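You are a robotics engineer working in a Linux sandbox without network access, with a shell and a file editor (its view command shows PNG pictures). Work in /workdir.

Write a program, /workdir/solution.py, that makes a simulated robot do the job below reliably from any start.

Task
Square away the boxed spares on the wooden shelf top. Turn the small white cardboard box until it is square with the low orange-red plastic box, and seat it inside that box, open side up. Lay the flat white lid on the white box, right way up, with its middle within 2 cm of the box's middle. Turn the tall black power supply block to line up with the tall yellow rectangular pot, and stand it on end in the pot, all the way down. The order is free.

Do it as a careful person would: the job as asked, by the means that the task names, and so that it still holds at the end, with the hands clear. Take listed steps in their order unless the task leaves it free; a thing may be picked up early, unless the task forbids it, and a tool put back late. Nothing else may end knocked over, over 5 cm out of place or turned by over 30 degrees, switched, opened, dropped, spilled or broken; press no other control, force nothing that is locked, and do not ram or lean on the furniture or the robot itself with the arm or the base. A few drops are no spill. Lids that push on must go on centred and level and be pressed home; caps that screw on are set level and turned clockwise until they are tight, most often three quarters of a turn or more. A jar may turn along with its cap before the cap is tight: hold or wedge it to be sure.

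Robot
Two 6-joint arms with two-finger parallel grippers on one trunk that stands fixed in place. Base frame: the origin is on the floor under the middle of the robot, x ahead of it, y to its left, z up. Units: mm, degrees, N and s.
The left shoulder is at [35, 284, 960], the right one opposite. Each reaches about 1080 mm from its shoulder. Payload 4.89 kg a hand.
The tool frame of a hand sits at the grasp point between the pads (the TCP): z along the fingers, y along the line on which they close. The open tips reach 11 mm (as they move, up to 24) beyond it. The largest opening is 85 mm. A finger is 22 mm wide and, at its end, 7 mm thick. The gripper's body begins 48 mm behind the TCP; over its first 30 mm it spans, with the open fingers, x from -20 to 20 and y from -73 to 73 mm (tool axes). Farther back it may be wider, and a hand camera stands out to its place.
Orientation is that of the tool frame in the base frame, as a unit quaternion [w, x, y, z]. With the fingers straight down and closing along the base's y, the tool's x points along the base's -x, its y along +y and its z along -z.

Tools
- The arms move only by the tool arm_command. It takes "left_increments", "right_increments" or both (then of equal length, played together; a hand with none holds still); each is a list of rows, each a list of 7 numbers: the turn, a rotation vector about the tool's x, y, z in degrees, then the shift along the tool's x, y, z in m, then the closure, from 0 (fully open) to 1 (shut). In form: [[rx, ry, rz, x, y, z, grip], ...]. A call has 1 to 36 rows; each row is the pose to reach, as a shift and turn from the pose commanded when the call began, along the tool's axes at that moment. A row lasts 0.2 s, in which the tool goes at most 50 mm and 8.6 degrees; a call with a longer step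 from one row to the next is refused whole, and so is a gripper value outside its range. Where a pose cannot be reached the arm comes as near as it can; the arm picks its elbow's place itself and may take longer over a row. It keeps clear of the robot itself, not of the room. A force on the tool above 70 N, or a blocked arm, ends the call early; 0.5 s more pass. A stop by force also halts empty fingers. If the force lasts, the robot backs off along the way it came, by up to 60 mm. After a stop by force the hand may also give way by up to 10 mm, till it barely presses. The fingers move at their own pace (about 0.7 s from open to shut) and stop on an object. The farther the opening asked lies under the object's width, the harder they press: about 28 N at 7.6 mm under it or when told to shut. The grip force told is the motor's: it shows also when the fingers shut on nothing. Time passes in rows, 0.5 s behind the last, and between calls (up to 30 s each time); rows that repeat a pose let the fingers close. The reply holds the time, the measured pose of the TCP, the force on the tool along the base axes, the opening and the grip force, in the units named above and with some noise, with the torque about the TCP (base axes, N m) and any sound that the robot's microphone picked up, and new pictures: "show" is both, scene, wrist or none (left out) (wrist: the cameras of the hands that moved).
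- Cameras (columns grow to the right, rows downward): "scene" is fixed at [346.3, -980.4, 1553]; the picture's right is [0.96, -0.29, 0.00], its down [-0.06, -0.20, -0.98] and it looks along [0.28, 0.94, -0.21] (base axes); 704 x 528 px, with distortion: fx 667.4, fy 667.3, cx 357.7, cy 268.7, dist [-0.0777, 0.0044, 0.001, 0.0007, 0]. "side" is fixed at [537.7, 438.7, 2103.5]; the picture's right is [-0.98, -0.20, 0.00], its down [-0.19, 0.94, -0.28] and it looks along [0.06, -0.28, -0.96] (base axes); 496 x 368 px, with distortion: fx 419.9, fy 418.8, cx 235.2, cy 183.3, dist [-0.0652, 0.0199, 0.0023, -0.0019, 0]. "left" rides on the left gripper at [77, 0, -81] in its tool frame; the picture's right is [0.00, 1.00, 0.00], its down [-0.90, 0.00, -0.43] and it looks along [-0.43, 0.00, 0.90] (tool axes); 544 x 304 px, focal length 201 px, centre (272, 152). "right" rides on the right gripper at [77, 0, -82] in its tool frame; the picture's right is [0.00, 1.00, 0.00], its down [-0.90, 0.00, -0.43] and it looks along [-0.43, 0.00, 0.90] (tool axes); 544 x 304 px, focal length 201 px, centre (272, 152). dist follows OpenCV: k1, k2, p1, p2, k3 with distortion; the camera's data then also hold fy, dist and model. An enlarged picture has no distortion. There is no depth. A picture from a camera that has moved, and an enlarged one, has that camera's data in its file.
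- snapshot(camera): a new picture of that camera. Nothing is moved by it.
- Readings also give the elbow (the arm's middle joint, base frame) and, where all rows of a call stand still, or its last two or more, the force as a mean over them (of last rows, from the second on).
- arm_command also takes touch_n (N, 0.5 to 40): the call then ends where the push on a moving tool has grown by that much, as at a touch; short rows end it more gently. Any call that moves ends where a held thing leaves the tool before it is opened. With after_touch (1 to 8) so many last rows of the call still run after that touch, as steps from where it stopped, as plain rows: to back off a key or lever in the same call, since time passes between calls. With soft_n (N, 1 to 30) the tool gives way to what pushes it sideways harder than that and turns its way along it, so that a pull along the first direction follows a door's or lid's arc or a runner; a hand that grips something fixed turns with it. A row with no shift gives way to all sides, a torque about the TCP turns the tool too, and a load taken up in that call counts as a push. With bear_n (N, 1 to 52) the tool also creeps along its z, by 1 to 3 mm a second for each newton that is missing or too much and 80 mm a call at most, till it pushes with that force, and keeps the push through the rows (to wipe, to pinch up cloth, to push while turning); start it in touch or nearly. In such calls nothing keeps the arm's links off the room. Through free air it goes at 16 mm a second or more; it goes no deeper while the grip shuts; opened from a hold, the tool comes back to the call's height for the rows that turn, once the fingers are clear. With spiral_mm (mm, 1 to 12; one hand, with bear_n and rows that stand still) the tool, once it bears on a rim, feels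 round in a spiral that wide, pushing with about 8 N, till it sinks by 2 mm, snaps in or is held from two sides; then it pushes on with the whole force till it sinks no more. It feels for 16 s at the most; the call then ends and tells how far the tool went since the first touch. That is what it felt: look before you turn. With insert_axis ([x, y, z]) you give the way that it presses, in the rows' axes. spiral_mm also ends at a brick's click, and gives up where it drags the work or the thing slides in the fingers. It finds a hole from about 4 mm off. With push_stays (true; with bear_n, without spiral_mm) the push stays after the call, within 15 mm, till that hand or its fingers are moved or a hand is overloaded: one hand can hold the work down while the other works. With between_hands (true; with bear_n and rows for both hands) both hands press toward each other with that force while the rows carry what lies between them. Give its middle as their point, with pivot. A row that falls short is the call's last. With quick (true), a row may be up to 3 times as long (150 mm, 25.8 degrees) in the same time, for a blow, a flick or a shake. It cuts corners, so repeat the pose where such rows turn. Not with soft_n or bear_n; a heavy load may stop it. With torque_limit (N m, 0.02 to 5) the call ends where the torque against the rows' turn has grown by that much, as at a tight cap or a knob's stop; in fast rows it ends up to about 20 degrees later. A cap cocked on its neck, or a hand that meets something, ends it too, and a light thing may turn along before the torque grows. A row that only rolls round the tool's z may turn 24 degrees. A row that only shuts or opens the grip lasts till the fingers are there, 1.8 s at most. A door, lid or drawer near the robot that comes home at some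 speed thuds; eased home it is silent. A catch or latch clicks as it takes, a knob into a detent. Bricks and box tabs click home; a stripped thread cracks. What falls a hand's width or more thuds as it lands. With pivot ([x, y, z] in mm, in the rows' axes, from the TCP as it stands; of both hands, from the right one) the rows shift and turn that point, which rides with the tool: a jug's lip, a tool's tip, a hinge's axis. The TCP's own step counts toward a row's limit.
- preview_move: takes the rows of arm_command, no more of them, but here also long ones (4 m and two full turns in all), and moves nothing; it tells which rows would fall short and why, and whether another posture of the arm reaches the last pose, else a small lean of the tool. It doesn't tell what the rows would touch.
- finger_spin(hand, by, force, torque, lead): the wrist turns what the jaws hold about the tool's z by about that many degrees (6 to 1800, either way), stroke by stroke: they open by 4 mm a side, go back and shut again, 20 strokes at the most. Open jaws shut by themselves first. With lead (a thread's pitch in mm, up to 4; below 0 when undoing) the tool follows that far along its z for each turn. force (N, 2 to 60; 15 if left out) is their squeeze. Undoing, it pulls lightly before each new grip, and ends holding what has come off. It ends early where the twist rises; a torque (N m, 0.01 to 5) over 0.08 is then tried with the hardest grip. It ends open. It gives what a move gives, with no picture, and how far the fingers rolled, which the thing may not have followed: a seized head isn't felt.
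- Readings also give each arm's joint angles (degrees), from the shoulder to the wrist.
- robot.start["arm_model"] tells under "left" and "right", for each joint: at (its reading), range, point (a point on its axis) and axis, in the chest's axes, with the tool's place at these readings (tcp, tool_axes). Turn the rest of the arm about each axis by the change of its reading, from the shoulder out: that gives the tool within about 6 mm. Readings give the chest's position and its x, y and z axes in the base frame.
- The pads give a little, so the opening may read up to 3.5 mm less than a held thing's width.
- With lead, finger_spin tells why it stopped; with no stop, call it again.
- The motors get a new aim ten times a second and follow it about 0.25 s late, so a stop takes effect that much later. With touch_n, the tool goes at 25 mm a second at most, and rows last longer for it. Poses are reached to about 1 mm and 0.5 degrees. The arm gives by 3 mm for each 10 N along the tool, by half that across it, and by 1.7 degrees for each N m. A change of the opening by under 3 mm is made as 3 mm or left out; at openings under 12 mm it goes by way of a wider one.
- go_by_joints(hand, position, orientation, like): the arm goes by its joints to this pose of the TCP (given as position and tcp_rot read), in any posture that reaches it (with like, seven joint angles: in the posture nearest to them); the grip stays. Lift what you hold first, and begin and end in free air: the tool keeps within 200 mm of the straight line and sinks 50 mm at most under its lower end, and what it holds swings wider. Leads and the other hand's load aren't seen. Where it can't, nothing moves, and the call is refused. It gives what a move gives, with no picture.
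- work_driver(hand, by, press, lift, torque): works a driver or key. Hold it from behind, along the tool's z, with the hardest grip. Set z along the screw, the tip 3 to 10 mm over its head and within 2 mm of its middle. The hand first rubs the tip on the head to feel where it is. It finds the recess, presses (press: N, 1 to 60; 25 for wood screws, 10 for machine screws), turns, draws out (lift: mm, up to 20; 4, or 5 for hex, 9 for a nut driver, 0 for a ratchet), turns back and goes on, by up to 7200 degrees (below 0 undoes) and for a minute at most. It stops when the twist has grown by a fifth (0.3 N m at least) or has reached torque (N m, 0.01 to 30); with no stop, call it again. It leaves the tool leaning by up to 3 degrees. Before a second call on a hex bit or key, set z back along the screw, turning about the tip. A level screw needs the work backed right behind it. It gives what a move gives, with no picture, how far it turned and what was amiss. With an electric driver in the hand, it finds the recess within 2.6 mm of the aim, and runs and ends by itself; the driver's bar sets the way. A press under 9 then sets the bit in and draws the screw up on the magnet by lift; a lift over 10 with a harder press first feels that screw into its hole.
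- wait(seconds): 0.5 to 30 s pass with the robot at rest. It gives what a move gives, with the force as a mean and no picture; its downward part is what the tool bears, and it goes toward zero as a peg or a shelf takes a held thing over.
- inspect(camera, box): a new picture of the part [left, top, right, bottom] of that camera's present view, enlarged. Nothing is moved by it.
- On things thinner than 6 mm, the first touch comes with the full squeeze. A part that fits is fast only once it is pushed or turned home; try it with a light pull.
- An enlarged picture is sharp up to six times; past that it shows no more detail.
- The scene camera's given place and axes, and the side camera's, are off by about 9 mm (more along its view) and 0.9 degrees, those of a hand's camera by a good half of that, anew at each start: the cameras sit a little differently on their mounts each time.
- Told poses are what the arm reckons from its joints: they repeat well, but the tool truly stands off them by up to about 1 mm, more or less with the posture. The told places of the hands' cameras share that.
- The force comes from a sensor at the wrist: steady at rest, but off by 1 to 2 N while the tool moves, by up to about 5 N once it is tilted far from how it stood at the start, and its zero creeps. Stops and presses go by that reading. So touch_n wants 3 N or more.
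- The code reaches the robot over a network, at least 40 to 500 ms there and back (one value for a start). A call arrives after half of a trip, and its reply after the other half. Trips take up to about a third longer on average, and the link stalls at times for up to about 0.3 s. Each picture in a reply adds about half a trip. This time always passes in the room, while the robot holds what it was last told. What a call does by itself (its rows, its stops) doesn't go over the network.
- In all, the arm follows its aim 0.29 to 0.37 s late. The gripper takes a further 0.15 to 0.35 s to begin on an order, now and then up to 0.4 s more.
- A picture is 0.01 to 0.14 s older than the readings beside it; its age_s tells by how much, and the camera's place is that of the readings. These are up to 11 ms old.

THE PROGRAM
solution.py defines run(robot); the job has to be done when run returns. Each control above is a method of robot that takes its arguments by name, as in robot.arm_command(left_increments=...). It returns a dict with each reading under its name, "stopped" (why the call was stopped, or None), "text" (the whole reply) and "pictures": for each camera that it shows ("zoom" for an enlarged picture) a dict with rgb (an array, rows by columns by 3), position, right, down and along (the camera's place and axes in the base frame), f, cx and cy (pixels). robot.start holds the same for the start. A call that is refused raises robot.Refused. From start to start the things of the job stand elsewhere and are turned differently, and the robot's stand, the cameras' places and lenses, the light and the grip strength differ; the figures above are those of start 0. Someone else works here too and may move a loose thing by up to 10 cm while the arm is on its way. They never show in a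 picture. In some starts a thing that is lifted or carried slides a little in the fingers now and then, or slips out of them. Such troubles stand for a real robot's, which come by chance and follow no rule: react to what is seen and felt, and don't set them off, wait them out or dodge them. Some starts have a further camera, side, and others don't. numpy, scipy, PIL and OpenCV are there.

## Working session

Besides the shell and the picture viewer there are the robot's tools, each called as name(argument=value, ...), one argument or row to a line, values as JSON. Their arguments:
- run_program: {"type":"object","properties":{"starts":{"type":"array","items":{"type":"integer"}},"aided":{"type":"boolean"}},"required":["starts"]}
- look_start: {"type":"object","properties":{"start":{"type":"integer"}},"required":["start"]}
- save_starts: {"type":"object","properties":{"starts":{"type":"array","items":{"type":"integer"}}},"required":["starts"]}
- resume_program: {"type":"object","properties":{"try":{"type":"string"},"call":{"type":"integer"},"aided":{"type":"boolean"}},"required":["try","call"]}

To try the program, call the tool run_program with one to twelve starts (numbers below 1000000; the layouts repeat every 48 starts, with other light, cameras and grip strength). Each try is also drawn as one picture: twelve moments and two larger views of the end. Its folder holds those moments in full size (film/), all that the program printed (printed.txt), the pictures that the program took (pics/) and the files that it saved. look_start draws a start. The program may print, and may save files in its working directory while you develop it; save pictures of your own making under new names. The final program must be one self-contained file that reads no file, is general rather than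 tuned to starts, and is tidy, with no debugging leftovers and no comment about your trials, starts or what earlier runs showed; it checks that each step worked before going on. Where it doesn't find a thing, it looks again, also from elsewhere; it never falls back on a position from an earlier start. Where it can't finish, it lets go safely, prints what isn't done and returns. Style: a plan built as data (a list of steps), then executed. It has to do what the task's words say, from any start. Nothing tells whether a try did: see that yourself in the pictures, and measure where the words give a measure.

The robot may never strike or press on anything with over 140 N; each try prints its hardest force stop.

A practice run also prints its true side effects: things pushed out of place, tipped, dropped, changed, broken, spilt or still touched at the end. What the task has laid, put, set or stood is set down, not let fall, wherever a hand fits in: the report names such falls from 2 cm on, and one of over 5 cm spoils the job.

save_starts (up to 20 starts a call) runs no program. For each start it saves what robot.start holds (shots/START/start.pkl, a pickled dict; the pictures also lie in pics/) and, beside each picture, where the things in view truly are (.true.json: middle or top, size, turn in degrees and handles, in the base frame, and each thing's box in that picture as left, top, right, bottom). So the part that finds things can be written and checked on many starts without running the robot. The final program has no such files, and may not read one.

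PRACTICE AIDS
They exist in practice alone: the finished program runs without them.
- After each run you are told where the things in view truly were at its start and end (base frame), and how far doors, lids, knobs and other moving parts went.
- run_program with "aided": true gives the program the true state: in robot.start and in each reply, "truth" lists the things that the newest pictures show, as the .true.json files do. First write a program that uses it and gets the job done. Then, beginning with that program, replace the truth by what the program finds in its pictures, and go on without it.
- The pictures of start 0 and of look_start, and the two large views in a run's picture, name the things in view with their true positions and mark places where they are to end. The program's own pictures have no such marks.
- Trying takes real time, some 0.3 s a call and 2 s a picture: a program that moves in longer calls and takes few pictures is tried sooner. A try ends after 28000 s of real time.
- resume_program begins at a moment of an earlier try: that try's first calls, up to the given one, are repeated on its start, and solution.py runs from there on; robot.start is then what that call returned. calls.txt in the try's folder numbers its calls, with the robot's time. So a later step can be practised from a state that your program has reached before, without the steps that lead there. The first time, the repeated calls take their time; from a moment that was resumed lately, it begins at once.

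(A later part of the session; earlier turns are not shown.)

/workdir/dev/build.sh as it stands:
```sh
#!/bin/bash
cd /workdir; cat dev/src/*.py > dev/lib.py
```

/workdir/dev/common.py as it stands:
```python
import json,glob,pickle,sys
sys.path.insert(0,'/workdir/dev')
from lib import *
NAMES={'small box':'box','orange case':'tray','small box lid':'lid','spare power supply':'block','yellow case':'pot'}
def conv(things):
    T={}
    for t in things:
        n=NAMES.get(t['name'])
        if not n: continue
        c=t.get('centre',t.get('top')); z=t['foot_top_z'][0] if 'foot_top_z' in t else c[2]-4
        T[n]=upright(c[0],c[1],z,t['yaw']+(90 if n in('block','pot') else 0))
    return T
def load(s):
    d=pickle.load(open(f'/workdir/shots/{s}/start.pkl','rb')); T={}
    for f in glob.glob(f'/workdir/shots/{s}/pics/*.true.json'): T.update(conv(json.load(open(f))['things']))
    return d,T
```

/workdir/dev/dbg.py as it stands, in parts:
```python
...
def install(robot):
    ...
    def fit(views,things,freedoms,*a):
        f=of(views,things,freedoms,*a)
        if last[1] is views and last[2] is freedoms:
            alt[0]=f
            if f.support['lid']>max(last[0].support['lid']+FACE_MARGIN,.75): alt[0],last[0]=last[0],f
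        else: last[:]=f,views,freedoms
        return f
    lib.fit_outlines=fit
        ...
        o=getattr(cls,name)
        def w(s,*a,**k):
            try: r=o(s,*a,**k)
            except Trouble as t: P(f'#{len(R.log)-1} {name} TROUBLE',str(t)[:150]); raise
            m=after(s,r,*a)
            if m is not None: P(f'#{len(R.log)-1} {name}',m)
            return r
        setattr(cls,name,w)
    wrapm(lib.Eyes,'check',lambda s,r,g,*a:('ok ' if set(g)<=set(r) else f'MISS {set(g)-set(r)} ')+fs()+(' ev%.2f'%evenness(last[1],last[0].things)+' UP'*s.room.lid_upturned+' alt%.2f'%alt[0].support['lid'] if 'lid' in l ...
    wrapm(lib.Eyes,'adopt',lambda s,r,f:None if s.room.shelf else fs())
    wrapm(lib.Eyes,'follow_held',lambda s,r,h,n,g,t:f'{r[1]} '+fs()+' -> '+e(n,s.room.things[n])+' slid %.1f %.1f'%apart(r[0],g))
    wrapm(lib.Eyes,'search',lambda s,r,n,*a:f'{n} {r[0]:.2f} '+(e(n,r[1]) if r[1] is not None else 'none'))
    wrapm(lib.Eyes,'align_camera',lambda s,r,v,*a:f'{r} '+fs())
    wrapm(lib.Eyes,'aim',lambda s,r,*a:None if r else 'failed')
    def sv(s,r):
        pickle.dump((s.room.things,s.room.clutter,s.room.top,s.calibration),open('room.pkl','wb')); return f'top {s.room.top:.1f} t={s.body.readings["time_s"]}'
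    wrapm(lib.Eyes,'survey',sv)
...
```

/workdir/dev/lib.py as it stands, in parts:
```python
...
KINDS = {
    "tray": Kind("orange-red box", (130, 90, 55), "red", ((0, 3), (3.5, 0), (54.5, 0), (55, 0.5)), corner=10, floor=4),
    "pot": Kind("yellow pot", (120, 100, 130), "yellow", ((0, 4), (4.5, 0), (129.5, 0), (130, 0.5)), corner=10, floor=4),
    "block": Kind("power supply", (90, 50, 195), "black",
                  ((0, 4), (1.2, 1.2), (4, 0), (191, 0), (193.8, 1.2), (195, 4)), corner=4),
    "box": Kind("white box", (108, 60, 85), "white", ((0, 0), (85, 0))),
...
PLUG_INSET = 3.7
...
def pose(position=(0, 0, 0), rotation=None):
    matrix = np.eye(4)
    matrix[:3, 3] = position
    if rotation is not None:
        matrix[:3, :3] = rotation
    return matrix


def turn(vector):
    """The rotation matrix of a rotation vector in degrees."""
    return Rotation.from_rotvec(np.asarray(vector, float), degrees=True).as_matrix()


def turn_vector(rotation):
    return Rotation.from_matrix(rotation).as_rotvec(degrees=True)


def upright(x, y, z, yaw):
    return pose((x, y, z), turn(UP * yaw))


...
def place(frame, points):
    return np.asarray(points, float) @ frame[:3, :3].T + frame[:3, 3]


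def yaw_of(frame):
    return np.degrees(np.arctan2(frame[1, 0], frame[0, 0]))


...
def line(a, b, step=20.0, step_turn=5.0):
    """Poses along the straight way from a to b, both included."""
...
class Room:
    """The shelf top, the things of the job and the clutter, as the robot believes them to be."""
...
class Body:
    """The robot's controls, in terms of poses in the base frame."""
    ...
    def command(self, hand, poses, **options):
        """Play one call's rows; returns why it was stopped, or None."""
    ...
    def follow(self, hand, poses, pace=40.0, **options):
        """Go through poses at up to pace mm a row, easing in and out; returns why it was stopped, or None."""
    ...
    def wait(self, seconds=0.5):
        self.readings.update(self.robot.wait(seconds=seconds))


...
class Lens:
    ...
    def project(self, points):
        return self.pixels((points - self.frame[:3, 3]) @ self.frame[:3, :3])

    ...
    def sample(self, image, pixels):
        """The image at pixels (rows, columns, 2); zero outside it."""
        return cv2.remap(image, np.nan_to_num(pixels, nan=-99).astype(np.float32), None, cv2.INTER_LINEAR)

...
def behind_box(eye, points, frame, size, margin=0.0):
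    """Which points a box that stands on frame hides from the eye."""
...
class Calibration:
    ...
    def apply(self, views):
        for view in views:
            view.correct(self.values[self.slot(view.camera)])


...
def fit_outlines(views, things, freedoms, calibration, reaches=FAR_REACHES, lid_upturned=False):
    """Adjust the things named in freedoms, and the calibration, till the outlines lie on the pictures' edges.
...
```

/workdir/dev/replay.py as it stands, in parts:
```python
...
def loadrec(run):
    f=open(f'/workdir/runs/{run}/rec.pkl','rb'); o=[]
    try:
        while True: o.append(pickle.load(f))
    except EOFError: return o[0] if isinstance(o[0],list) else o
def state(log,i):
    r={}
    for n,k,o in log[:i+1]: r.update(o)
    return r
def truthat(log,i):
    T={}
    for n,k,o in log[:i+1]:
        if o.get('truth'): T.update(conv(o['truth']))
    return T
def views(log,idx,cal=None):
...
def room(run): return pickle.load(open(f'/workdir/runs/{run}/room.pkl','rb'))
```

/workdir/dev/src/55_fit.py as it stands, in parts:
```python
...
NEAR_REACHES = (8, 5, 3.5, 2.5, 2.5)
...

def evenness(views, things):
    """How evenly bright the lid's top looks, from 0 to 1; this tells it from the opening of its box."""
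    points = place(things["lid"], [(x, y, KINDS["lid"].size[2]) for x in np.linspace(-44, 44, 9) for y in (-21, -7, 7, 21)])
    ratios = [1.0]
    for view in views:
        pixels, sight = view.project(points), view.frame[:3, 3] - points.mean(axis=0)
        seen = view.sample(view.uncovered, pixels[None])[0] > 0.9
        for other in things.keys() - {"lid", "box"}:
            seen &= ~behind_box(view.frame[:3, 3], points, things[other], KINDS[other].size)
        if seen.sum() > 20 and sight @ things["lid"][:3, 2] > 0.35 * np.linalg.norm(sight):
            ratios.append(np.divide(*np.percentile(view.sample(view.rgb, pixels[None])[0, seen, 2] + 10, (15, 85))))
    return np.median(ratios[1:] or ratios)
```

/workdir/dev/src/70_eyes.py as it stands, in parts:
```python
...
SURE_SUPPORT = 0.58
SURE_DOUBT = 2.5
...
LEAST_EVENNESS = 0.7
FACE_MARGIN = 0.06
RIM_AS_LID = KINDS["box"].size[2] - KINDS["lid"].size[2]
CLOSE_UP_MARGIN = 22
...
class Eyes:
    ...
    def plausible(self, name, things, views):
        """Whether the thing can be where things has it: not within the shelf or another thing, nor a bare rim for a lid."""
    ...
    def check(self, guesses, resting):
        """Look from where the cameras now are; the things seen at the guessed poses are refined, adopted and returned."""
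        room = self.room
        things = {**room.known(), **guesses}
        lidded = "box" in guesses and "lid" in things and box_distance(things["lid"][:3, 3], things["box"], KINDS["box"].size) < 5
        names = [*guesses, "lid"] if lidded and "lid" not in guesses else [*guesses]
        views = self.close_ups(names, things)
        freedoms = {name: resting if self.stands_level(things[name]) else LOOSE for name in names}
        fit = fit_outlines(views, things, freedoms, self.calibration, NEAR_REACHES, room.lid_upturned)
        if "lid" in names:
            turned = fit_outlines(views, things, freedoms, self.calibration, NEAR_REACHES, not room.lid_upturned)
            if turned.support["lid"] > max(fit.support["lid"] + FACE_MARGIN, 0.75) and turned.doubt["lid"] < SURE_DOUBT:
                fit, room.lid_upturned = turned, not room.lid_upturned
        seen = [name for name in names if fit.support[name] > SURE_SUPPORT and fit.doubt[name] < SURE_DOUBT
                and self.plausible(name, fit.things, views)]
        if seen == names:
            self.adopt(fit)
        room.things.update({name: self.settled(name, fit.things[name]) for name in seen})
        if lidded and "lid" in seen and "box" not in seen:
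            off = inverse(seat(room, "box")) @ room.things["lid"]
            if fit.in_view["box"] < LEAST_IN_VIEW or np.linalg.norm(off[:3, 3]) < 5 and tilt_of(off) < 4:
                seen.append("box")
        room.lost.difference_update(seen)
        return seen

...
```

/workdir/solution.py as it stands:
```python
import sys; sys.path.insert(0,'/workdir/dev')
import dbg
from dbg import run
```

View /workdir/dev/t.png

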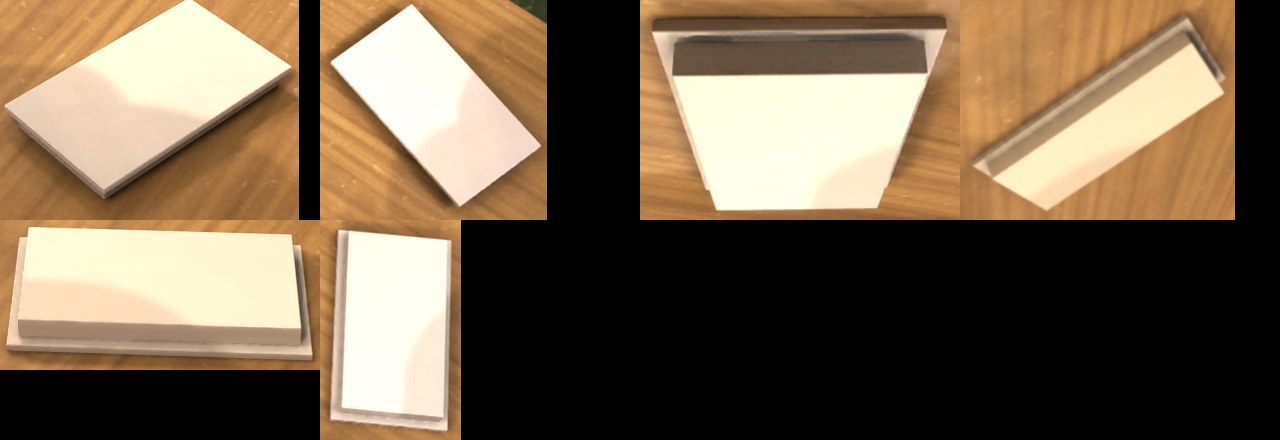

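```bash
cd /workdir/dev; cat > t_face.py <<'E'
import sys,re,os
from replay import *
def collect(run):
    log=loadrec(run); things,cl,top,cal=room(run); out=[]
    for l in open(f'/workdir/runs/{run}/log.txt').read().splitlines():
        m=re.match(r'#(\d+) check ok (\w+) .*lid s',l)
        if not m: continue
        i=int(m.group(1)); T=truthat(log,i)
        raw=[t for n_,k,o in log[:i+1] for t in o.get('truth') or [] if NAMES.get(t['name'])=='lid'][-1]
        tilt=raw.get('tilt',0)
        if 5<tilt<175: continue
        v=views(log,range(i-len(m.group(2))+1,i+1),cal)
        c=np.array(raw['centre']); T['lid']=upright(c[0],c[1],top if c[2]<1110 else c[2]-5.5,yaw_of(T['lid']))
        res=[]
        for up in (False,True):
            f=fit_outlines(v,T,{'lid':RESTING if c[2]<1110 else np.diag([5,5,2,1,1,5])**2},cal,NEAR_REACHES,up); f.calibration.apply(v)
            res.append((f.support['lid'],face_inset(v,f.things)))
        out.append((run,i,m.group(2),tilt>90,c[2]>1110,res))
    return out
def face_inset(views, things):
    frame, (length, width, height) = things["lid"], KINDS["lid"].size
    steps = np.arange(-10, 5, 0.4)
    spans = [((x, 0, height), (0, 1, 0), width) for x in np.linspace(-42, 42, 12)]
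    spans += [((0, y, height), (1, 0, 0), length) for y in np.linspace(-18, 18, 6)]
    points = place(frame, [np.add(centre, np.outer(side * (size / 2 + steps), way)) for centre, way, size in spans for side in (-1, 1)])
    insets = []
    for view in views:
        pixels, sight = view.project(points), view.frame[:3, 3] - frame[:3, 3]
        seen = view.sample(view.uncovered, pixels) > 0.9
        for other in things.keys() - {"lid", "box"}:
            seen &= ~behind_box(view.frame[:3, 3], points, things[other], KINDS[other].size)
        slopes = np.abs(np.gradient(np.log(view.sample(view.rgb, pixels)[..., 2] + 30), axis=1))
        edges = (slopes > TH) & (slopes >= ndimage.maximum_filter1d(slopes, 3, axis=1))
        usable = (seen.all(axis=1) & edges.any(axis=1)).reshape(-1, 2).all(axis=1)
        if sight @ frame[:3, 2] > 0.3 * np.linalg.norm(sight):
            insets.extend(-steps[edges.argmax(axis=1)].reshape(-1, 2).mean(axis=1)[usable])
    return (np.median(insets),len(insets),np.mean(np.array(insets)>2)) if len(insets) >= 8 else (np.nan,len(insets),np.nan)
TH=float(os.environ.get('TH',.02))
if __name__=='__main__':
    A=[]
    for run in sys.argv[1:]: A+=collect(run)
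    pickle.dump(A,open('/tmp/face.pkl','wb'))
    for up in (False,True):
      for onbox in (False,True):
        for m in (0,1):
            x=np.array([a[5][m][1][0] for a in A if a[3]==up and a[4]==onbox])
            if len(x): print('true up',up,'onbox',onbox,'model',m,'n',len(x),'nan',np.isnan(x).sum(),np.nanpercentile(x,[0,2,10,50,90,98,100]).round(1))
E
time python3 t_face.py 028_start63 024_start7 025_start12 024_start1 024_start3 024_start14 024_start20 024_start32 023_start0 027_start48 027_start52 028_start60 028_start67 027_start56 028_start58
```

```text
true up False onbox False model 0 n 107 nan 1 [-0.7 -0.4 -0.2 -0.   0.1  0.4  2.4]
true up False onbox False model 1 n 107 nan 1 [-0.4 -0.4 -0.2 -0.   0.2  1.4  2.6]
true up False onbox True model 0 n 71 nan 0 [-0.6 -0.6 -0.4 -0.2 -0.  -0.  -0. ]
true up False onbox True model 1 n 71 nan 0 [-0.6 -0.5 -0.2 -0.   0.4  0.6  0.8]
true up True onbox False model 0 n 48 nan 0 [3.4 3.6 3.7 3.8 4.  4.  4. ]
true up True onbox False model 1 n 48 nan 0 [3.6 3.8 3.8 4.  4.  4.1 4.2]
real	0m21.889s
user	0m20.733s
sys	0m1.420s
```

```bash
cd /workdir/dev; python3 -c "
import pickle,numpy as np
A=pickle.load(open('/tmp/face.pkl','rb'))
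for up in (0,1):
  x=sorted([(round(float(r[1][2]),2),r[1][1],a[0],a[1],a[2]) for a in A if a[3]==up for r in a[5] if np.isfinite(r[1][2])],reverse=not up)
  print(x[:8])
"
```

```text
[(0.53, 19, '024_start32', 139, 'lrd'), (0.53, 19, '024_start32', 139, 'lrd'), (0.52, 21, '028_start60', 222, 'lrsd'), (0.46, 24, '028_start60', 222, 'lrsd'), (0.42, 26, '023_start0', 278, 'lrs'), (0.42, 12, '025_start12', 294, 'lrsd'), (0.4, 25, '028_start60', 276, 'lr'), (0.37, 27, '024_start32', 135, 'lrd')]
[(0.91, 46, '024_start7', 197, 'lrd'), (0.93, 46, '024_start7', 197, 'lrd'), (1.0, 18, '025_start12', 153, 'lrd'), (1.0, 19, '025_start12', 153, 'lrd'), (1.0, 20, '024_start32', 243, 'lrsd'), (1.0, 20, '024_start7', 171, 'ld'), (1.0, 21, '024_start7', 171, 'ld'), (1.0, 22, '024_start32', 243, 'lrsd')]
```

```bash
cd /workdir/dev; python3 - <<'E'
def sub(f,a,b):
    s=open(f).read(); assert s.count(a)==1,(f,a,s.count(a)); open(f,'w').write(s.replace(a,b))
s=open('src/55_fit.py').read()
i=s.index('def evenness(')
s=s[:i]+'''def lid_face(views, things, grid):
    """For each view that faces the lid's upper side: its brightness on a grid (rows of x, y), and where that is seen."""
    frame = things["lid"]
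    points = place(frame, np.dstack([grid, np.full(grid.shape[:2], KINDS["lid"].size[2])]))
    for view in views:
        pixels, sight = view.project(points), view.frame[:3, 3] - frame[:3, 3]
        seen = view.sample(view.uncovered, pixels) > 0.9
        for other in things.keys() - {"lid", "box"}:
            seen &= ~behind_box(view.frame[:3, 3], points, things[other], KINDS[other].size)
        if sight @ frame[:3, 2] > 0.33 * np.linalg.norm(sight):
            yield view.sample(view.rgb, pixels)[..., 2], seen


def evenness(views, things):
    """How evenly bright the lid's top looks, from 0 to 1; this tells it from the opening of its box."""
    grid = np.dstack(np.meshgrid(np.linspace(-44, 44, 9), (-21, -7, 7, 21)))
    ratios = [np.divide(*np.percentile(brightness[seen] + 10, (15, 85)))
              for brightness, seen in lid_face(views, things, grid) if seen.sum() > 20]
    return np.median(ratios or [1.0])


def shows_plug(views, things):
    """Whether the lid's upper face is the smaller one, that of its plug; None where the views do not tell."""
    length, width, _ = KINDS["lid"].size
    steps = np.arange(-10, 5, 0.4)
    scans = [np.c_[x + 0 * steps, side * (width / 2 + steps)] for x in np.linspace(-42, 42, 12) for side in (-1, 1)]
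    scans += [np.c_[side * (length / 2 + steps), y + 0 * steps] for y in np.linspace(-18, 18, 6) for side in (-1, 1)]
    insets = []
    for brightness, seen in lid_face(views, things, np.array(scans)):
        slopes = np.abs(np.gradient(np.log(brightness + 30), axis=1))
        edges = (slopes > 0.02) & (slopes >= ndimage.maximum_filter1d(slopes, 3, axis=1))
        usable = (seen.all(axis=1) & edges.any(axis=1)).reshape(-1, 2).all(axis=1)
        insets.extend(-steps[edges.argmax(axis=1)].reshape(-1, 2).mean(axis=1)[usable])
    return bool(np.percentile(insets, 25) > PLUG_INSET / 2 + 0.2) if len(insets) >= 10 else None
'''
open('src/55_fit.py','w').write(s)
sub('src/70_eyes.py','''        if "lid" in names:
            turned = fit_outlines(views, things, freedoms, self.calibration, NEAR_REACHES, not room.lid_upturned)
            if turned.support["lid"] > max(fit.support["lid"] + FACE_MARGIN, 0.75) and turned.doubt["lid"] < SURE_DOUBT:
                fit, room.lid_upturned = turned, not room.lid_upturned
''','''        if "lid" in names and shows_plug(views, fit.things) is (not room.lid_upturned):
            turned = fit_outlines(views, things, freedoms, self.calibration, NEAR_REACHES, not room.lid_upturned)
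            if turned.support["lid"] > SURE_SUPPORT and self.plausible("lid", turned.things, views):
                fit, room.lid_upturned = turned, not room.lid_upturned
''')
sub('src/70_eyes.py','FACE_MARGIN = 0.06\n','')
sub('dbg.py','''        if last[1] is views and last[2] is freedoms:
            alt[0]=f
            if f.support['lid']>max(last[0].support['lid']+FACE_MARGIN,.75): alt[0],last[0]=last[0],f
        else: last[:]=f,views,freedoms
''','''        last[:]=f,views,freedoms
''')
sub('dbg.py',"""' alt%.2f'%alt[0].support['lid']""","""' plug%s'%shows_plug(last[1],last[0].things)""")
E
./build.sh; cat > t_face2.py <<'E'
import t_face,sys,collections
from replay import *
t_face.face_inset=lambda v,t:(shows_plug(v,t),evenness(v,t))
A=[]
for run in sys.argv[1:]: A+=t_face.collect(run)
print(collections.Counter((a[3],r[1][0]) for a in A for r in a[5])); print(sorted(round(float(a[5][0][1][1]),2) for a in A if a[4])[:5])
E
python3 t_face2.py 028_start63 024_start7 025_start12 024_start1 024_start3 024_start14 024_start20 024_start32 023_start0 027_start48 027_start52 028_start60 028_start67 027_start56 028_start58 027_start49 027_start51 027_start54 027_start55 028_start57 028_start62 028_start64 028_start65 020_start50 020_start53 020_start59 020_start61 020_start66 020_start68 018_start28 018_start29 018_start30 018_start32 018_start33 018_start34 018_start35
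```

```text
Counter({(False, False): 593, (True, True): 96, (False, None): 17})
[0.71, 0.71, 0.77, 0.78, 0.79]
```

run_program(
  starts=[69,70,71,72,73,74,75,76],
  aided=true,
)

```text
start 69: the program ran to its end; ended at 451 s after 404 calls; force stops 0; side effects: none; picture: runs/029_start69/film.png
truly, at the start (base frame, mm): small box middle [536.0, 147.0, 1142.0], turned -56.0 degrees; orange case top [646.0, 49.0, 1104.0], turned -138.0 degrees; small box lid middle [598.0, 317.0, 1105.0], turned 15.0 degrees; spare power supply middle [718.0, -122.0, 1197.0], turned -17.0 degrees; yellow case top [845.0, -25.0, 1104.0], turned 47.0 degrees; plastic box middle [646.0, 49.0, 1127.0], turned -138.0 degrees
truly, at the end (base frame, mm): small box middle [646.0, 50.0, 1146.0], turned -138.0 degrees; orange case top [646.0, 49.0, 1104.0], turned -138.0 degrees; small box lid middle [647.0, 50.0, 1186.0], turned 42.0 degrees; spare power supply middle [845.0, -25.0, 1201.0], turned -133.0 degrees; yellow case top [845.0, -25.0, 1104.0], turned 47.0 degrees
seat the white box in the orange-red box: the white box is not seen as it was

start 70: the program ran to its end; ended at 3014 s after 2291 calls; force stops 0; side effects: yellow case was pushed out of place; picture: runs/029_start70/film.png
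truly, at the start (base frame, mm): small box middle [718.0, 172.0, 1142.0], turned -46.0 degrees; orange case top [671.0, -40.0, 1104.0], turned -24.0 degrees; small box lid middle [611.0, 325.0, 1105.0], turned 15.0 degrees; spare power supply middle [783.0, -123.0, 1197.0], turned 132.0 degrees; yellow case top [874.0, 32.0, 1104.0], turned -45.0 degrees; plastic box middle [671.0, -40.0, 1127.0], turned -24.0 degrees; insulating tape middle [754.0, -89.0, 909.0], turned -45.0 degrees
truly, at the end (base frame, mm): small box middle [685.0, 99.0, 1142.0], turned -86.0 degrees; orange case top [671.0, -40.0, 1104.0], turned -24.0 degrees; small box lid middle [611.0, 325.0, 1105.0], turned 15.0 degrees; spare power supply middle [878.0, -45.0, 1176.0], turned 112.0 degrees; yellow case top [962.0, 103.0, 1104.0], turned -10.0 degrees
stand the power supply in the yellow pot: the right hand did not get there: stopped in row 9 (right hand): the held thing left the tool; the commanded pose is now the measured one
stand the power supply in the yellow pot: cannot find the power supply
stand the power supply in the yellow pot: cannot find the power supply
stand the power supply in the yellow pot: cannot find the power supply
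stand the power supply in the yellow pot: cannot find the power supply
stand the power supply in the yellow pot: cannot find the power supply
stand the power supply in the yellow pot: cannot find the power supply
stand the power supply in the yellow pot: cannot find the power supply
stand the power supply in the yellow pot: cannot find the power supply
stand the power supply in the yellow pot: cannot find the power supply
stand the power supply in the yellow pot: cannot find the power supply
stand the power supply in the yellow pot: cannot find the power supply
stand the power supply in the yellow pot: cannot find the power supply
stand the power supply in the yellow pot: cannot find the power supply
stand the power supply in the yellow pot: cannot find the power supply
stand the power supply in the yellow pot: cannot find the power supply
seat the white box in the orange-red box: the white box is not seen as it was
stand the power supply in the yellow pot: cannot find the power supply
stand the power supply in the yellow pot: cannot find the power supply
stand the power supply in the yellow pot: cannot find the power supply
stand the power supply in the yellow pot: cannot find the power supply
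stand the power supply in the yellow pot: cannot find the power supply
stand the power supply in the yellow pot: cannot find the power supply
stand the power supply in the yellow pot: cannot find the power supply
stand the power supply in the yellow pot: cannot find the power supply
Not done: stand the power supply in the yellow pot.
Not done: seat the white box in the orange-red box.
Not done: lay the lid on the white box.

start 71: the program ran to its end; ended at 272 s after 277 calls; force stops 0; side effects: none; picture: runs/029_start71/film.png
truly, at the start (base frame, mm): small box middle [572.0, 169.0, 1142.0], turned -36.0 degrees; orange case top [696.0, 6.0, 1104.0], turned -141.0 degrees; small box lid middle [563.0, 382.0, 1105.0], turned 15.0 degrees; spare power supply middle [856.0, -127.0, 1197.0], turned -117.0 degrees; yellow case top [910.0, -3.0, 1104.0], turned -45.0 degrees; plastic box middle [696.0, 6.0, 1127.0], turned -141.0 degrees
truly, at the end (base frame, mm): small box middle [696.0, 6.0, 1146.0], turned 40.0 degrees; orange case top [696.0, 6.0, 1104.0], turned -141.0 degrees; small box lid middle [696.0, 6.0, 1186.0], turned 39.0 degrees; spare power supply middle [909.0, -2.0, 1201.0], turned -45.0 degrees; yellow case top [910.0, -3.0, 1104.0], turned -45.0 degrees

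start 72: the program ran to its end; ended at 550 s after 311 calls; force stops 0; side effects: none; picture: runs/029_start72/film.png
truly, at the start (base frame, mm): small box middle [590.0, 142.0, 1142.0], turned 95.0 degrees; orange case top [824.0, 51.0, 1104.0], turned -88.0 degrees; small box lid middle [573.0, 328.0, 1105.0], turned 15.0 degrees; spare power supply middle [844.0, -198.0, 1197.0], turned 100.0 degrees; yellow case top [945.0, -38.0, 1104.0], turned -45.0 degrees
truly, at the end (base frame, mm): small box middle [824.0, 52.0, 1146.0], turned 92.0 degrees; orange case top [824.0, 51.0, 1104.0], turned -88.0 degrees; small box lid middle [824.0, 52.0, 1186.0], turned 91.0 degrees; spare power supply middle [945.0, -37.0, 1201.0], turned 135.0 degrees; yellow case top [945.0, -38.0, 1104.0], turned -45.0 degrees

start 73: the program ran to its end; ended at 283 s after 290 calls; force stops 0; side effects: none; picture: runs/029_start73/film.png
truly, at the start (base frame, mm): small box middle [621.0, 146.0, 1142.0], turned 90.0 degrees; orange case top [692.0, -1.0, 1104.0], turned 176.0 degrees; small box lid middle [588.0, 296.0, 1105.0], turned 15.0 degrees; spare power supply middle [859.0, -153.0, 1197.0], turned -24.0 degrees; yellow case top [945.0, -38.0, 1104.0], turned -45.0 degrees; plastic box middle [692.0, -1.0, 1127.0], turned 176.0 degrees
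truly, at the end (base frame, mm): small box middle [690.0, -1.0, 1146.0], turned 175.0 degrees; orange case top [691.0, -1.0, 1104.0], turned 176.0 degrees; small box lid middle [690.0, -2.0, 1186.0], turned -4.0 degrees; spare power supply middle [944.0, -37.0, 1201.0], turned -45.0 degrees
seat the white box in the orange-red box: the white box is not seen as it was

start 74: the program ran to its end; ended at 397 s after 324 calls; force stops 0; side effects: none; picture: runs/029_start74/film.png
truly, at the start (base frame, mm): small box middle [617.0, 146.0, 1142.0], turned -80.0 degrees; orange case top [789.0, 98.0, 1104.0], turned 125.0 degrees; small box lid middle [641.0, 403.0, 1105.0], turned 15.0 degrees; spare power supply middle [894.0, -103.0, 1197.0], turned 94.0 degrees; yellow case top [945.0, 33.0, 1104.0], turned -45.0 degrees
truly, at the end (base frame, mm): small box middle [789.0, 99.0, 1146.0], turned -55.0 degrees; orange case top [789.0, 98.0, 1104.0], turned 125.0 degrees; small box lid middle [789.0, 99.0, 1186.0], turned -55.0 degrees; spare power supply middle [944.0, 33.0, 1201.0], turned 135.0 degrees; yellow case top [945.0, 33.0, 1104.0], turned -45.0 degrees
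lay the lid on the white box: the white lid is not seen as it was

start 75: the program ran to its end; ended at 286 s after 277 calls; force stops 0; side effects: none; picture: runs/029_start75/film.png
truly, at the start (base frame, mm): small box middle [566.0, 21.0, 1142.0], turned -6.0 degrees; orange case top [764.0, -44.0, 1104.0], turned -38.0 degrees; small box lid middle [627.0, 244.0, 1105.0], turned 15.0 degrees; spare power supply middle [776.0, -220.0, 1197.0], turned 145.0 degrees; yellow case top [868.0, -135.0, 1104.0], turned -45.0 degrees
truly, at the end (base frame, mm): small box middle [765.0, -44.0, 1146.0], turned -38.0 degrees; orange case top [764.0, -44.0, 1104.0], turned -38.0 degrees; small box lid middle [764.0, -43.0, 1186.0], turned -38.0 degrees; spare power supply middle [867.0, -134.0, 1201.0], turned 135.0 degrees; yellow case top [868.0, -135.0, 1104.0], turned -45.0 degrees

start 76: the program ran to its end; ended at 296 s after 238 calls; force stops 0; side effects: none; picture: runs/029_start76/film.png
truly, at the start (base frame, mm): small box middle [748.0, 118.0, 1142.0], turned -105.0 degrees; orange case top [814.0, -111.0, 1104.0], turned -125.0 degrees; small box lid middle [689.0, 266.0, 1105.0], turned 15.0 degrees; spare power supply middle [869.0, -278.0, 1197.0], turned 120.0 degrees; yellow case top [970.0, -184.0, 1104.0], turned 144.0 degrees
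truly, at the end (base frame, mm): small box middle [813.0, -111.0, 1146.0], turned -125.0 degrees; orange case top [813.0, -111.0, 1104.0], turned -125.0 degrees; small box lid middle [813.0, -112.0, 1186.0], turned 55.0 degrees; spare power supply middle [970.0, -185.0, 1201.0], turned 144.0 degrees; yellow case top [969.0, -184.0, 1104.0], turned 144.0 degrees
```

```bash
cd /workdir; rm -rf runs/*/pics; sed -n '/survey top/,$p' runs/029_start70/log.txt | head -24 | cut -c1-200; sed -n '66,90p' runs/029_start70/calls.txt | tr '\n' ';'
```

```text
#52 survey top 1099.2 t=95.0
#57 check ok lrsdd block s0.73/310.0 d0.8(0.3 0.4 -0.3 y-1.0 t0.0/0) pot s0.80/321.0 d0.7(-0.6 1.0 -1.0 y0.2 t0.1/0)
#57 is_done False block true [-173.9  -45.3   -4. ] y-3 t0 seen [-174.   -45.7   -4. ] t0.0
MOVE lift block  tilt 0 pot r t80 b22 z164 l0 h154 e40 c6.1 allow 0
#63 check ok lrsd block s0.83/384.0 d0.7(0.7 -0.4 -0.4 y-1.8 t0.0/0)
#68 check ok lrsd block s0.82/323.0 d0.7(0.8 -0.8 -0.4 y-2.0 t0.0/0)
#77 follow_held True lrsdd block s0.90/338.0 d0.9(-0.3 -0.4 -1.1 y-0.5 t0.0/0) pot s0.84/359.0 d0.6(-0.3 0.5 -1.0 y0.3 t0.0/0) -> (-0.3 -0.4 -1.1 y-0.5 t0.0/0) slid 1.0 0.5
     #78 stop stopped in row 9 (right hand): the held thing left the tool; the commanded 
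#78 carry TROUBLE the right hand did not get there: stopped in row 9 (right hand): the held thing left the tool; the commanded pose is now the measured one
#87 check MISS {'pot', 'block'} lrsdd block s0.09/394.0 d1.4(-69.6 -39.8 20.5 y22.0 t0.0/70) pot s0.02/375.0 d2.0(-89.7 -68.6 -0.9 y-35.6 t0.0/0)
#94 check MISS {'pot', 'block'} lrsdd block s0.12/488.0 d1.1(-71.2 -36.8 20.5 y20.8 t0.0/70) pot s0.06/410.0 d2.1(-93.8 -69.8 -1.0 y-32.9 t0.0/0)
#98 search block 0.23 (-17.5 -2.1 24.5 y6.1 t0.0/70)
#102 check MISS {'block'} lrsd block s0.21/466.0 d1.0(-16.1 -1.6 24.5 y6.7 t0.0/70)
#102 search pot 0.36 (-13.0 -6.2 -1.0 y88.6 t0.0/0)
#106 check MISS {'pot'} lrsd pot s0.30/464.0 d0.8(-11.9 -5.8 -1.0 y88.0 t0.0/0)
#112 search block 0.27 (147.1 -90.5 20.5 y-65.7 t0.0/70)
#116 check MISS {'block'} lrsd block s0.20/488.0 d1.1(149.7 -92.5 20.5 y-65.6 t0.0/70)
#116 search pot 0.40 (-10.5 -0.0 -1.0 y-17.0 t0.0/0)
#120 check ok lrsd pot s0.75/458.0 d0.7(-0.5 -0.2 -1.0 y-0.5 t0.0/0)
#126 search block 0.31 (-22.8 -6.6 20.5 y2.1 t0.0/70)
#130 check MISS {'block'} lrsd block s0.22/472.0 d1.0(-21.4 -7.2 20.5 y1.3 t0.1/70)
#136 search block 0.26 (-22.8 -6.2 20.5 y1.9 t0.0/70)
#140 check MISS {'block'} lrsd block s0.14/472.0 d1.0(-21.5 -6.4 20.5 y1.5 t0.0/70)
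#146 search block 0.25 (-23.4 -6.4 20.5 y3.6 t0.0/70)
66 128.7 s snapshot;67 129.2 s inspect;68 129.8 s inspect;69 131.3 s arm_command;70 133.0 s arm_command;71 134.3 s wait;72 136.4 s arm_command;73 136.8 s inspect;74 137.3 s snapshot;75 137.8 s inspect;76 138.3 s inspect;77 138.8 s inspect;78 141.6 s arm_command;79 143.0 s wait;80 144.5 s arm_command;81 147.8 s arm_command;82 150.6 s wait;83 151.0 s inspect;84 151.5 s inspect;85 152.0 s inspect;86 152.5 s inspect;87 153.0 s inspect;88 155.8 s arm_command;89 159.4 s arm_command;90 159.7 s inspect;
```

View /workdir/runs/029_start70/film.png

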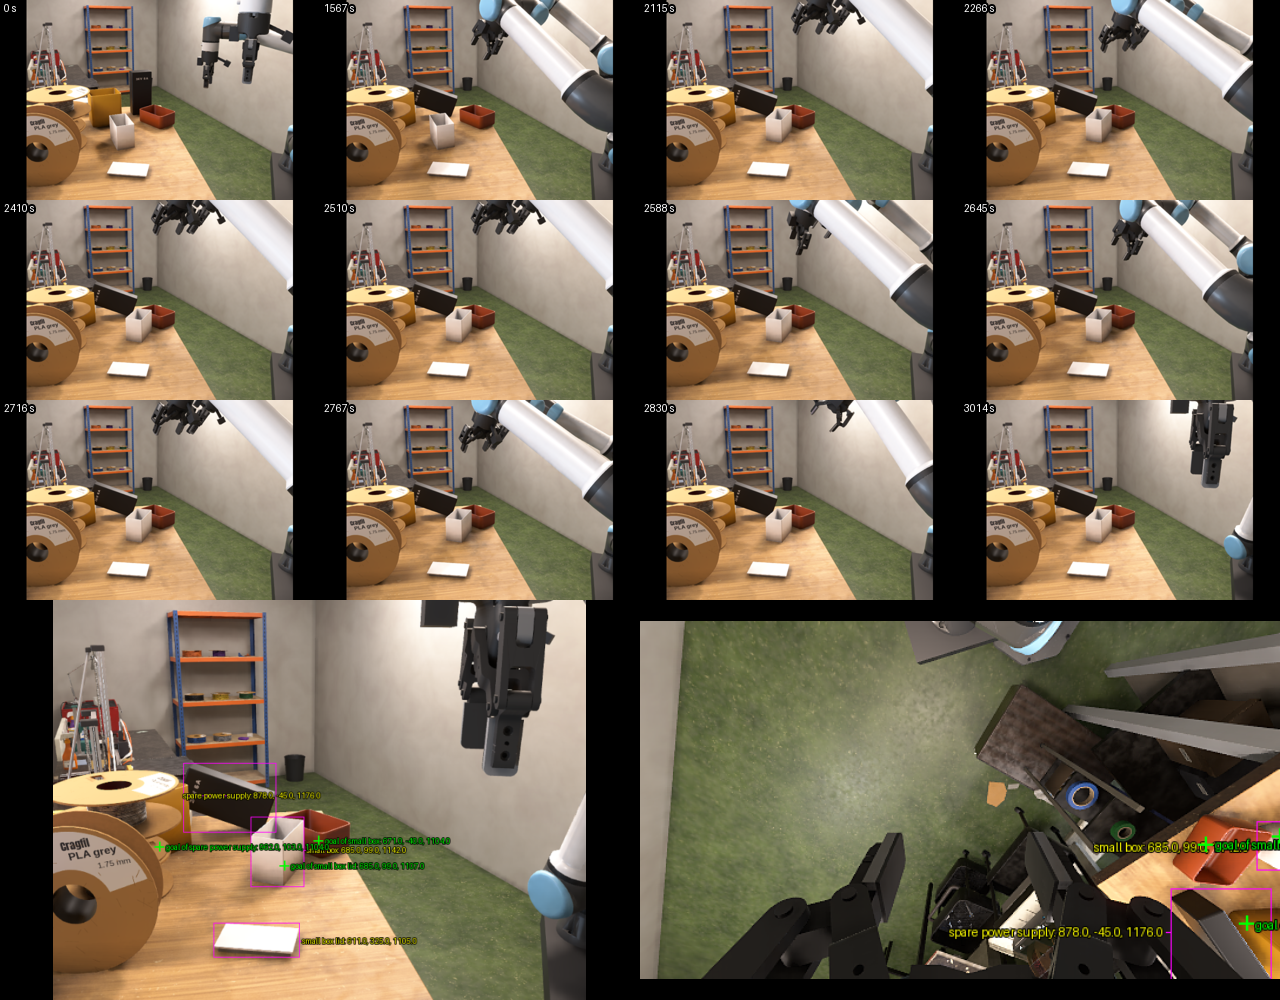

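```bash
cd /workdir/dev; cat > t_slip.py <<'E'
import sys
from replay import *
def tool(r,h): return pose(r[f'{h}_position'],Rotation.from_quat(r[f'{h}_tcp_rot'],scalar_first=True).as_matrix())
def first(run,n):
    f=open(f'/workdir/runs/{run}/rec.pkl','rb'); o=[]
    for i in range(n):
        a=pickle.load(f); a[2].pop('pictures',None); o.append(a)
    return o
def raw(o,n): return [(t.get('centre'),t.get('tilt')) for t in o.get('truth') or [] if NAMES.get(t['name'])==n]
for a in sys.argv[1:]:
    run,i,name=a.split(':'); i=int(i); log=first(run,i+4); print('==',a)
    for j in range(i-7,i+3):
        n,k,o=log[j]
        if n not in('arm_command','wait'): continue
        h=[x[:-11] for x in k if x.endswith('increments')]; h=h[0] if h else hh; hh=h
        r=state(log,j-1); t0=tool(r,h); t1=tool(state(log,j),h)
        rows=[(t0@pose(np.array(x[3:6])*1000,turn(x[:3]))-t0)[:3,3] for x in k.get(h+'_increments',[])]
        print(j,n,'t%.1f'%(o['time_s']-r['time_s']),'rows',len(rows),[(round(np.hypot(*x[:2])),round(x[2])) for x in rows[1::2]],'moved',(t1-t0)[:3,3].round(),'F',o[h+'_force'],'w',o[h+'_gripper_width'],o[h+'_grasp_force'],raw(o,name),(o['stopped'] or '')[:18],[l for l in o['text'].split('\n') if 'sound' in l or 'hear' in l])
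E
python3 t_slip.py 029_start70:78:block 027_start52:75:block 027_start52:106:block 028_start63:109:block 028_start63:144:block 028_start63:244:box 028_start58:71:block 2>&1 | cut -c1-260
```

```text
== 029_start70:78:block
Traceback (most recent call last):
  File "/workdir/dev/t_slip.py", line 15, in <module>
    h=[x[:-11] for x in k if x.endswith('increments')]; h=h[0] if h else hh; hh=h
                                                                         ^^
NameError: name 'hh' is not defined. Did you mean: 'h'?
```

```bash
cd /workdir/dev; sed -i "s/h=h\[0\] if h else hh; hh=h/h=h[0] if h else max(HANDS,key=lambda x:o[x+'_grasp_force'])/" t_slip.py; python3 t_slip.py 029_start70:78:block 027_start52:75:block 027_start52:106:block 028_start63:109:block 028_start63:144:block 028_start63:244:box 028_start58:71:block 2>&1 | cut -c1-260
```

```text
== 029_start70:78:block
71 wait t1.3 rows 0 [] moved [0. 0. 0.] F [0.6, 0.1, -0.5] w 50.0 36.8 [([785.0, -123.0, 1198.0], 0)]  []
72 arm_command t2.1 rows 5 [(0, 7), (0, 20)] moved [-0. -0. 21.] F [0.7, -0.4, -7.0] w 50.0 37.5 [([785.0, -123.0, 1219.0], 0)]  []
78 arm_command t5.2 rows 11 [(20, 0), (32, 33), (37, 72), (42, 112), (54, 136)] moved [ 21.  38. 123.] F [0.9, -0.6, -0.8] w 41.1 0.0 [([879.0, -37.0, 1187.0], 60)] stopped in row 9 ( []
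79 wait t1.4 rows 0 [] moved [ 0.  0. -0.] F [1.1, -0.9, -1.0] w 41.1 0.2 [([878.0, -45.0, 1176.0], 70)]  []
80 arm_command t1.5 rows 1 [] moved [ 0. -0.  0.] F [0.9, -0.9, -0.7] w 65.3 0.0 [([878.0, -45.0, 1176.0], 70)]  []
== 027_start52:75:block
68 wait t1.2 rows 0 [] moved [0. 0. 0.] F [5.4, 1.7, 4.2] w 50.0 35.2 [([842.0, -226.0, 1197.0], 0)]  []
69 arm_command t1.8 rows 5 [(0, 7), (0, 20)] moved [ 0.  0. 21.] F [4.3, 0.6, -3.4] w 50.0 34.7 [([842.0, -226.0, 1219.0], 0)]  []
75 arm_command t4.3 rows 13 [(18, 0), (55, 0), (67, 28), (73, 64), (78, 100), (83, 130)] moved [39. 63. 80.] F [4.7, 1.2, 2.6] w 41.1 0.0 [([875.0, -169.0, 1197.0], 0)] stopped in row 9 ( []
76 wait t1.2 rows 0 [] moved [ 0.  0. -0.] F [0.1, -1.2, -0.1] w 85.1 0.0 [([875.0, -169.0, 1197.0], 0)]  []
77 arm_command t1.4 rows 1 [] moved [ 0.  0. -0.] F [4.9, 0.9, 2.6] w 65.1 0.1 [([875.0, -169.0, 1197.0], 0)]  []
== 027_start52:106:block
99 wait t1.1 rows 0 [] moved [ 0. -0.  0.] F [4.0, 0.2, 2.4] w 50.0 35.0 [([876.0, -169.0, 1197.0], 0)]  []
100 arm_command t1.8 rows 5 [(0, 7), (0, 20)] moved [-0. -1. 23.] F [4.9, 0.3, 1.2] w 50.0 34.7 [([876.0, -170.0, 1198.0], 0)]  []
106 arm_command t3.7 rows 15 [(2, 17), (5, 57), (9, 96), (12, 135), (26, 162), (65, 161), (98, 160)] moved [ 5.  6. 76.] F [4.5, 0.9, 2.3] w 41.1 0.1 [([874.0, -169.0, 1197.0], 0)] stopped in row 6 ( []
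107 wait t1.2 rows 0 [] moved [ 0.  0. -0.] F [4.4, 1.4, 2.2] w 41.1 0.1 [([874.0, -169.0, 1197.0], 0)]  []
108 arm_command t1.4 rows 1 [] moved [0. 0. 0.] F [4.4, 1.5, 2.2] w 65.1 0.0 [([874.0, -169.0, 1197.0], 0)]  []
== 028_start63:109:block
102 wait t1.1 rows 0 [] moved [0. 0. 0.] F [-1.0, 0.4, 1.7] w 50.9 37.4 [([790.0, -149.0, 1197.0], 0)]  []
103 arm_command t2.0 rows 5 [(0, 7), (0, 20)] moved [ 1. -0. 22.] F [0.0, 0.4, -4.6] w 50.9 37.7 [([791.0, -149.0, 1220.0], 0)]  []
109 arm_command t3.4 rows 15 [(15, 0), (46, 0), (60, 21), (67, 53), (74, 85), (80, 117), (93, 136)] moved [32. 64. 77.] F [-0.4, 0.0, 1.5] w 41.3 0.0 [([809.0, -97.0, 1197.0], 0)] stopped in row 10  []
110 wait t1.1 rows 0 [] moved [0. 0. 0.] F [-0.5, 0.0, 1.3] w 41.3 0.0 [([809.0, -97.0, 1197.0], 0)]  []
111 arm_command t1.5 rows 1 [] moved [0. 0. 0.] F [-0.5, 0.2, 1.3] w 65.3 0.1 [([809.0, -97.0, 1197.0], 0)]  []
== 028_start63:144:block
137 arm_command t1.5 rows 1 [] moved [-0. -0.  0.] F [-1.2, 0.4, 2.0] w 49.9 33.5 [([809.0, -97.0, 1198.0], 0)]  []
138 wait t1.1 rows 0 [] moved [0. 0. 0.] F [-1.4, 0.5, 1.8] w 49.9 33.2 [([809.0, -97.0, 1198.0], 0)]  []
139 arm_command t1.7 rows 5 [(0, 7), (0, 20)] moved [-0.  1. 21.] F [-0.6, 0.8, -5.2] w 49.9 32.9 [([808.0, -96.0, 1219.0], 0)]  []
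144 arm_command t2.4 rows 10 [(2, 17), (8, 54), (13, 92), (19, 130), (33, 136)] moved [ 4.  8. 65.] F [-1.3, 0.9, 1.5] w 41.3 0.0 [([807.0, -96.0, 1197.0], 0)] stopped in row 5 ( []
145 wait t1.1 rows 0 [] moved [-0. -0.  0.] F [-1.1, 0.7, 1.7] w 41.3 0.0 [([807.0, -96.0, 1197.0], 0)]  []
146 arm_command t1.3 rows 1 [] moved [ 0.  0. -0.] F [-0.7, 1.2, 1.7] w 65.3 0.1 [([807.0, -96.0, 1197.0], 0)]  []
== 028_start63:244:box
237 wait t1.1 rows 0 [] moved [0. 0. 0.] F [-0.1, 0.4, 1.2] w 58.9 13.8 [([646.0, 213.0, 1142.0], 0)]  []
238 arm_command t1.8 rows 5 [(0, 7), (0, 20)] moved [ 0. -0. 22.] F [-0.5, 0.4, 0.1] w 58.9 13.5 [([646.0, 213.0, 1164.0], 0)]  []
244 arm_command t2.4 rows 7 [(11, 16), (32, 49), (64, 55)] moved [  8. -57.  53.] F [-0.4, 0.8, 0.9] w 55.7 0.1 [([648.0, 199.0, 1142.0], 0)] stopped in row 6 ( []
245 wait t1.1 rows 0 [] moved [-0. -0.  0.] F [0.9, -0.7, 0.7] w 65.6 0.1 [([648.0, 199.0, 1142.0], 0)]  []
246 arm_command t1.4 rows 1 [] moved [0. 0. 0.] F [-0.1, 0.7, 0.7] w 75.5 0.0 [([648.0, 199.0, 1142.0], 0)]  []
== 028_start58:71:block
64 arm_command t3.7 rows 1 [] moved [2. 0. 0.] F [1.6, 1.4, -0.9] w 65.2 0.1 [([727.0, -167.0, 1197.0], 0)]  []
65 arm_command t1.7 rows 1 [] moved [-0. -0.  0.] F [1.2, 0.8, -0.5] w 50.4 34.9 [([727.0, -166.0, 1198.0], 0)]  []
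66 wait t1.4 rows 0 [] moved [0. 0. 0.] F [1.3, 0.6, -0.4] w 50.4 35.1 [([727.0, -166.0, 1198.0], 0)]  []
67 arm_command t2.1 rows 5 [(0, 7), (0, 20)] moved [-1.  0. 23.] F [0.7, 0.6, 0.6] w 50.0 34.2 [([723.0, -165.0, 1198.0], 0)]  []
72 wait t4.1 rows 0 [] moved [0. 0. 0.] F [1.4, 1.1, -2.0] w 50.0 33.7 [([723.0, -165.0, 1198.0], 0)]  []
```

```bash
cd /workdir; cat > dev/exp1.py <<'E'
from common import *
def run(robot):
    f=open('/workdir/runs/029_start70/rec.pkl','rb'); L=[pickle.load(f) for _ in range(79)]
    class S:
        start=L[0][2]; Refused=robot.Refused
        def __getattr__(s,n): return getattr(robot,n)
    b=Body(S(),Room()); b.readings.update(robot.start); b.asked_opening['right']=41
    t0=b.tool('right'); rows=[t0@pose(np.array(x[3:6])*1000,turn(x[:3])) for x in L[78][1]['right_increments']]
    path=np.vstack([line(a,c,step=8)[1:] for a,c in zip([t0,*rows],rows)])
    for p in path:
        st=b.command('right',p[None]); o=b.readings
        print(o['time_s'],(b.tool('right')-t0)[:3,3].round(),o['right_force'][2],o['right_gripper_width'],[(t['centre'],t.get('tilt')) for t in o['truth'] if NAMES.get(t['name'])=='block'],(st or '')[:20])
        if o['right_gripper_width']<44: break
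    o=robot.wait(seconds=1); print([(t['centre'],t.get('tilt')) for t in o['truth'] if NAMES.get(t['name'])=='block'])
E
printf "import sys; sys.path.insert(0,'/workdir/dev')\nfrom exp1 import run\n" > solution.py
```

```text
(no output)
```

resume_program(
  try="029_start70",
  call=77,
  aided=true,
)

```text
start 70: the program ran to its end; ended at 155 s after 13 calls; force stops 0; side effects: none; picture: runs/030_start70/film.png
truly, at the start (base frame, mm): small box middle [718.0, 172.0, 1142.0], turned -46.0 degrees; orange case top [671.0, -40.0, 1104.0], turned -24.0 degrees; small box lid middle [611.0, 325.0, 1105.0], turned 15.0 degrees; spare power supply middle [783.0, -123.0, 1197.0], turned 132.0 degrees; yellow case top [874.0, 32.0, 1104.0], turned -45.0 degrees; plastic box middle [671.0, -40.0, 1127.0], turned -24.0 degrees; insulating tape middle [754.0, -89.0, 909.0], turned -45.0 degrees
truly, at the end (base frame, mm): small box middle [718.0, 172.0, 1142.0], turned -46.0 degrees; orange case top [671.0, -40.0, 1104.0], turned -24.0 degrees; small box lid middle [611.0, 325.0, 1105.0], turned 15.0 degrees; spare power supply middle [802.0, -91.0, 1197.0], turned 132.0 degrees; yellow case top [874.0, 32.0, 1104.0], turned -45.0 degrees; storage pot middle [874.0, 32.0, 1165.0], turned -45.0 degrees; plastic box middle [671.0, -40.0, 1127.0], turned -24.0 degrees; empty spool middle [888.0, 269.0, 1255.0], turned 155.0 degrees; empty spool middle [922.0, 269.0, 1193.0], turned 55.0 degrees; electronics case middle [1046.0, -15.0, 1130.0], turned 31.0 degrees; empty spool middle [917.0, 269.0, 1131.0], turned -25.0 degrees; empty spool middle [799.0, 445.0, 1199.0], turned -149.0 degrees
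140.2 [3. 6. 0.] -6.8 50.0 [([787.0, -117.0, 1219.0], 0)] 
141.4 [ 6. 12.  0.] -6.8 50.0 [([790.0, -110.0, 1219.0], 0)] 
142.6 [ 9. 17.  1.] -6.9 50.0 [([794.0, -105.0, 1220.0], 0)] 
143.7 [12. 22.  6.] -6.9 50.0 [([796.0, -101.0, 1225.0], 0)] 
144.8 [14. 26. 13.] -6.8 50.0 [([799.0, -96.0, 1232.0], 0)] 
146.0 [15. 26. 19.] -7.0 50.0 [([799.0, -96.0, 1237.0], 0)] 
147.1 [15. 28. 26.] -7.1 50.0 [([799.0, -94.0, 1245.0], 0)] 
148.3 [16. 28. 33.] -7.1 50.0 [([800.0, -94.0, 1252.0], 0)] 
149.4 [16. 28. 39.] -6.7 50.0 [([801.0, -94.0, 1258.0], 0)] 
150.7 [16. 29. 46.] -6.9 50.0 [([801.0, -93.0, 1264.0], 0)] 
151.8 [17. 30. 52.] -6.9 50.0 [([801.0, -92.0, 1271.0], 0)] 
153.2 [17. 31. 59.] -0.5 41.1 [([802.0, -91.0, 1197.0], 0)] stopped in row 1 (ri
[([802.0, -91.0, 1197.0], 0)]
```

```bash
cd /workdir; cat > dev/exp1.py <<'E'
from common import *
PACE=20; OPT={}; ASK=41
def run(robot):
    f=open('/workdir/runs/029_start70/rec.pkl','rb'); L=[pickle.load(f) for _ in range(79)]
    class S:
        start=L[0][2]; Refused=robot.Refused
        def __getattr__(s,n): return getattr(robot,n)
    b=Body(S(),Room()); b.readings.update(robot.start); b.asked_opening['right']=ASK
    t0=b.tool('right'); rows=[t0@pose(np.array(x[3:6])*1000,turn(x[:3])) for x in L[78][1]['right_increments']]
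    print([turn_vector(t0[:3,:3].T@r[:3,:3]).round(1).tolist() for r in rows[3::3]])
    st=b.follow('right',rows,PACE,**OPT); o=b.readings
    print(o['time_s'],(b.tool('right')-t0)[:3,3].round(),o['right_force'][2],o['right_gripper_width'],[(t['centre'],t.get('tilt')) for t in o['truth'] if NAMES.get(t['name'])=='block'],(st or '')[:60])
    o=robot.wait(seconds=1); print([(t['centre'],t.get('tilt')) for t in o['truth'] if NAMES.get(t['name'])=='block'])
E
printf "import sys; sys.path.insert(0,'/workdir/dev')\nimport exp1; exp1.PACE=10\nfrom exp1 import run\n" > solution.py
```

```text
(no output)
```

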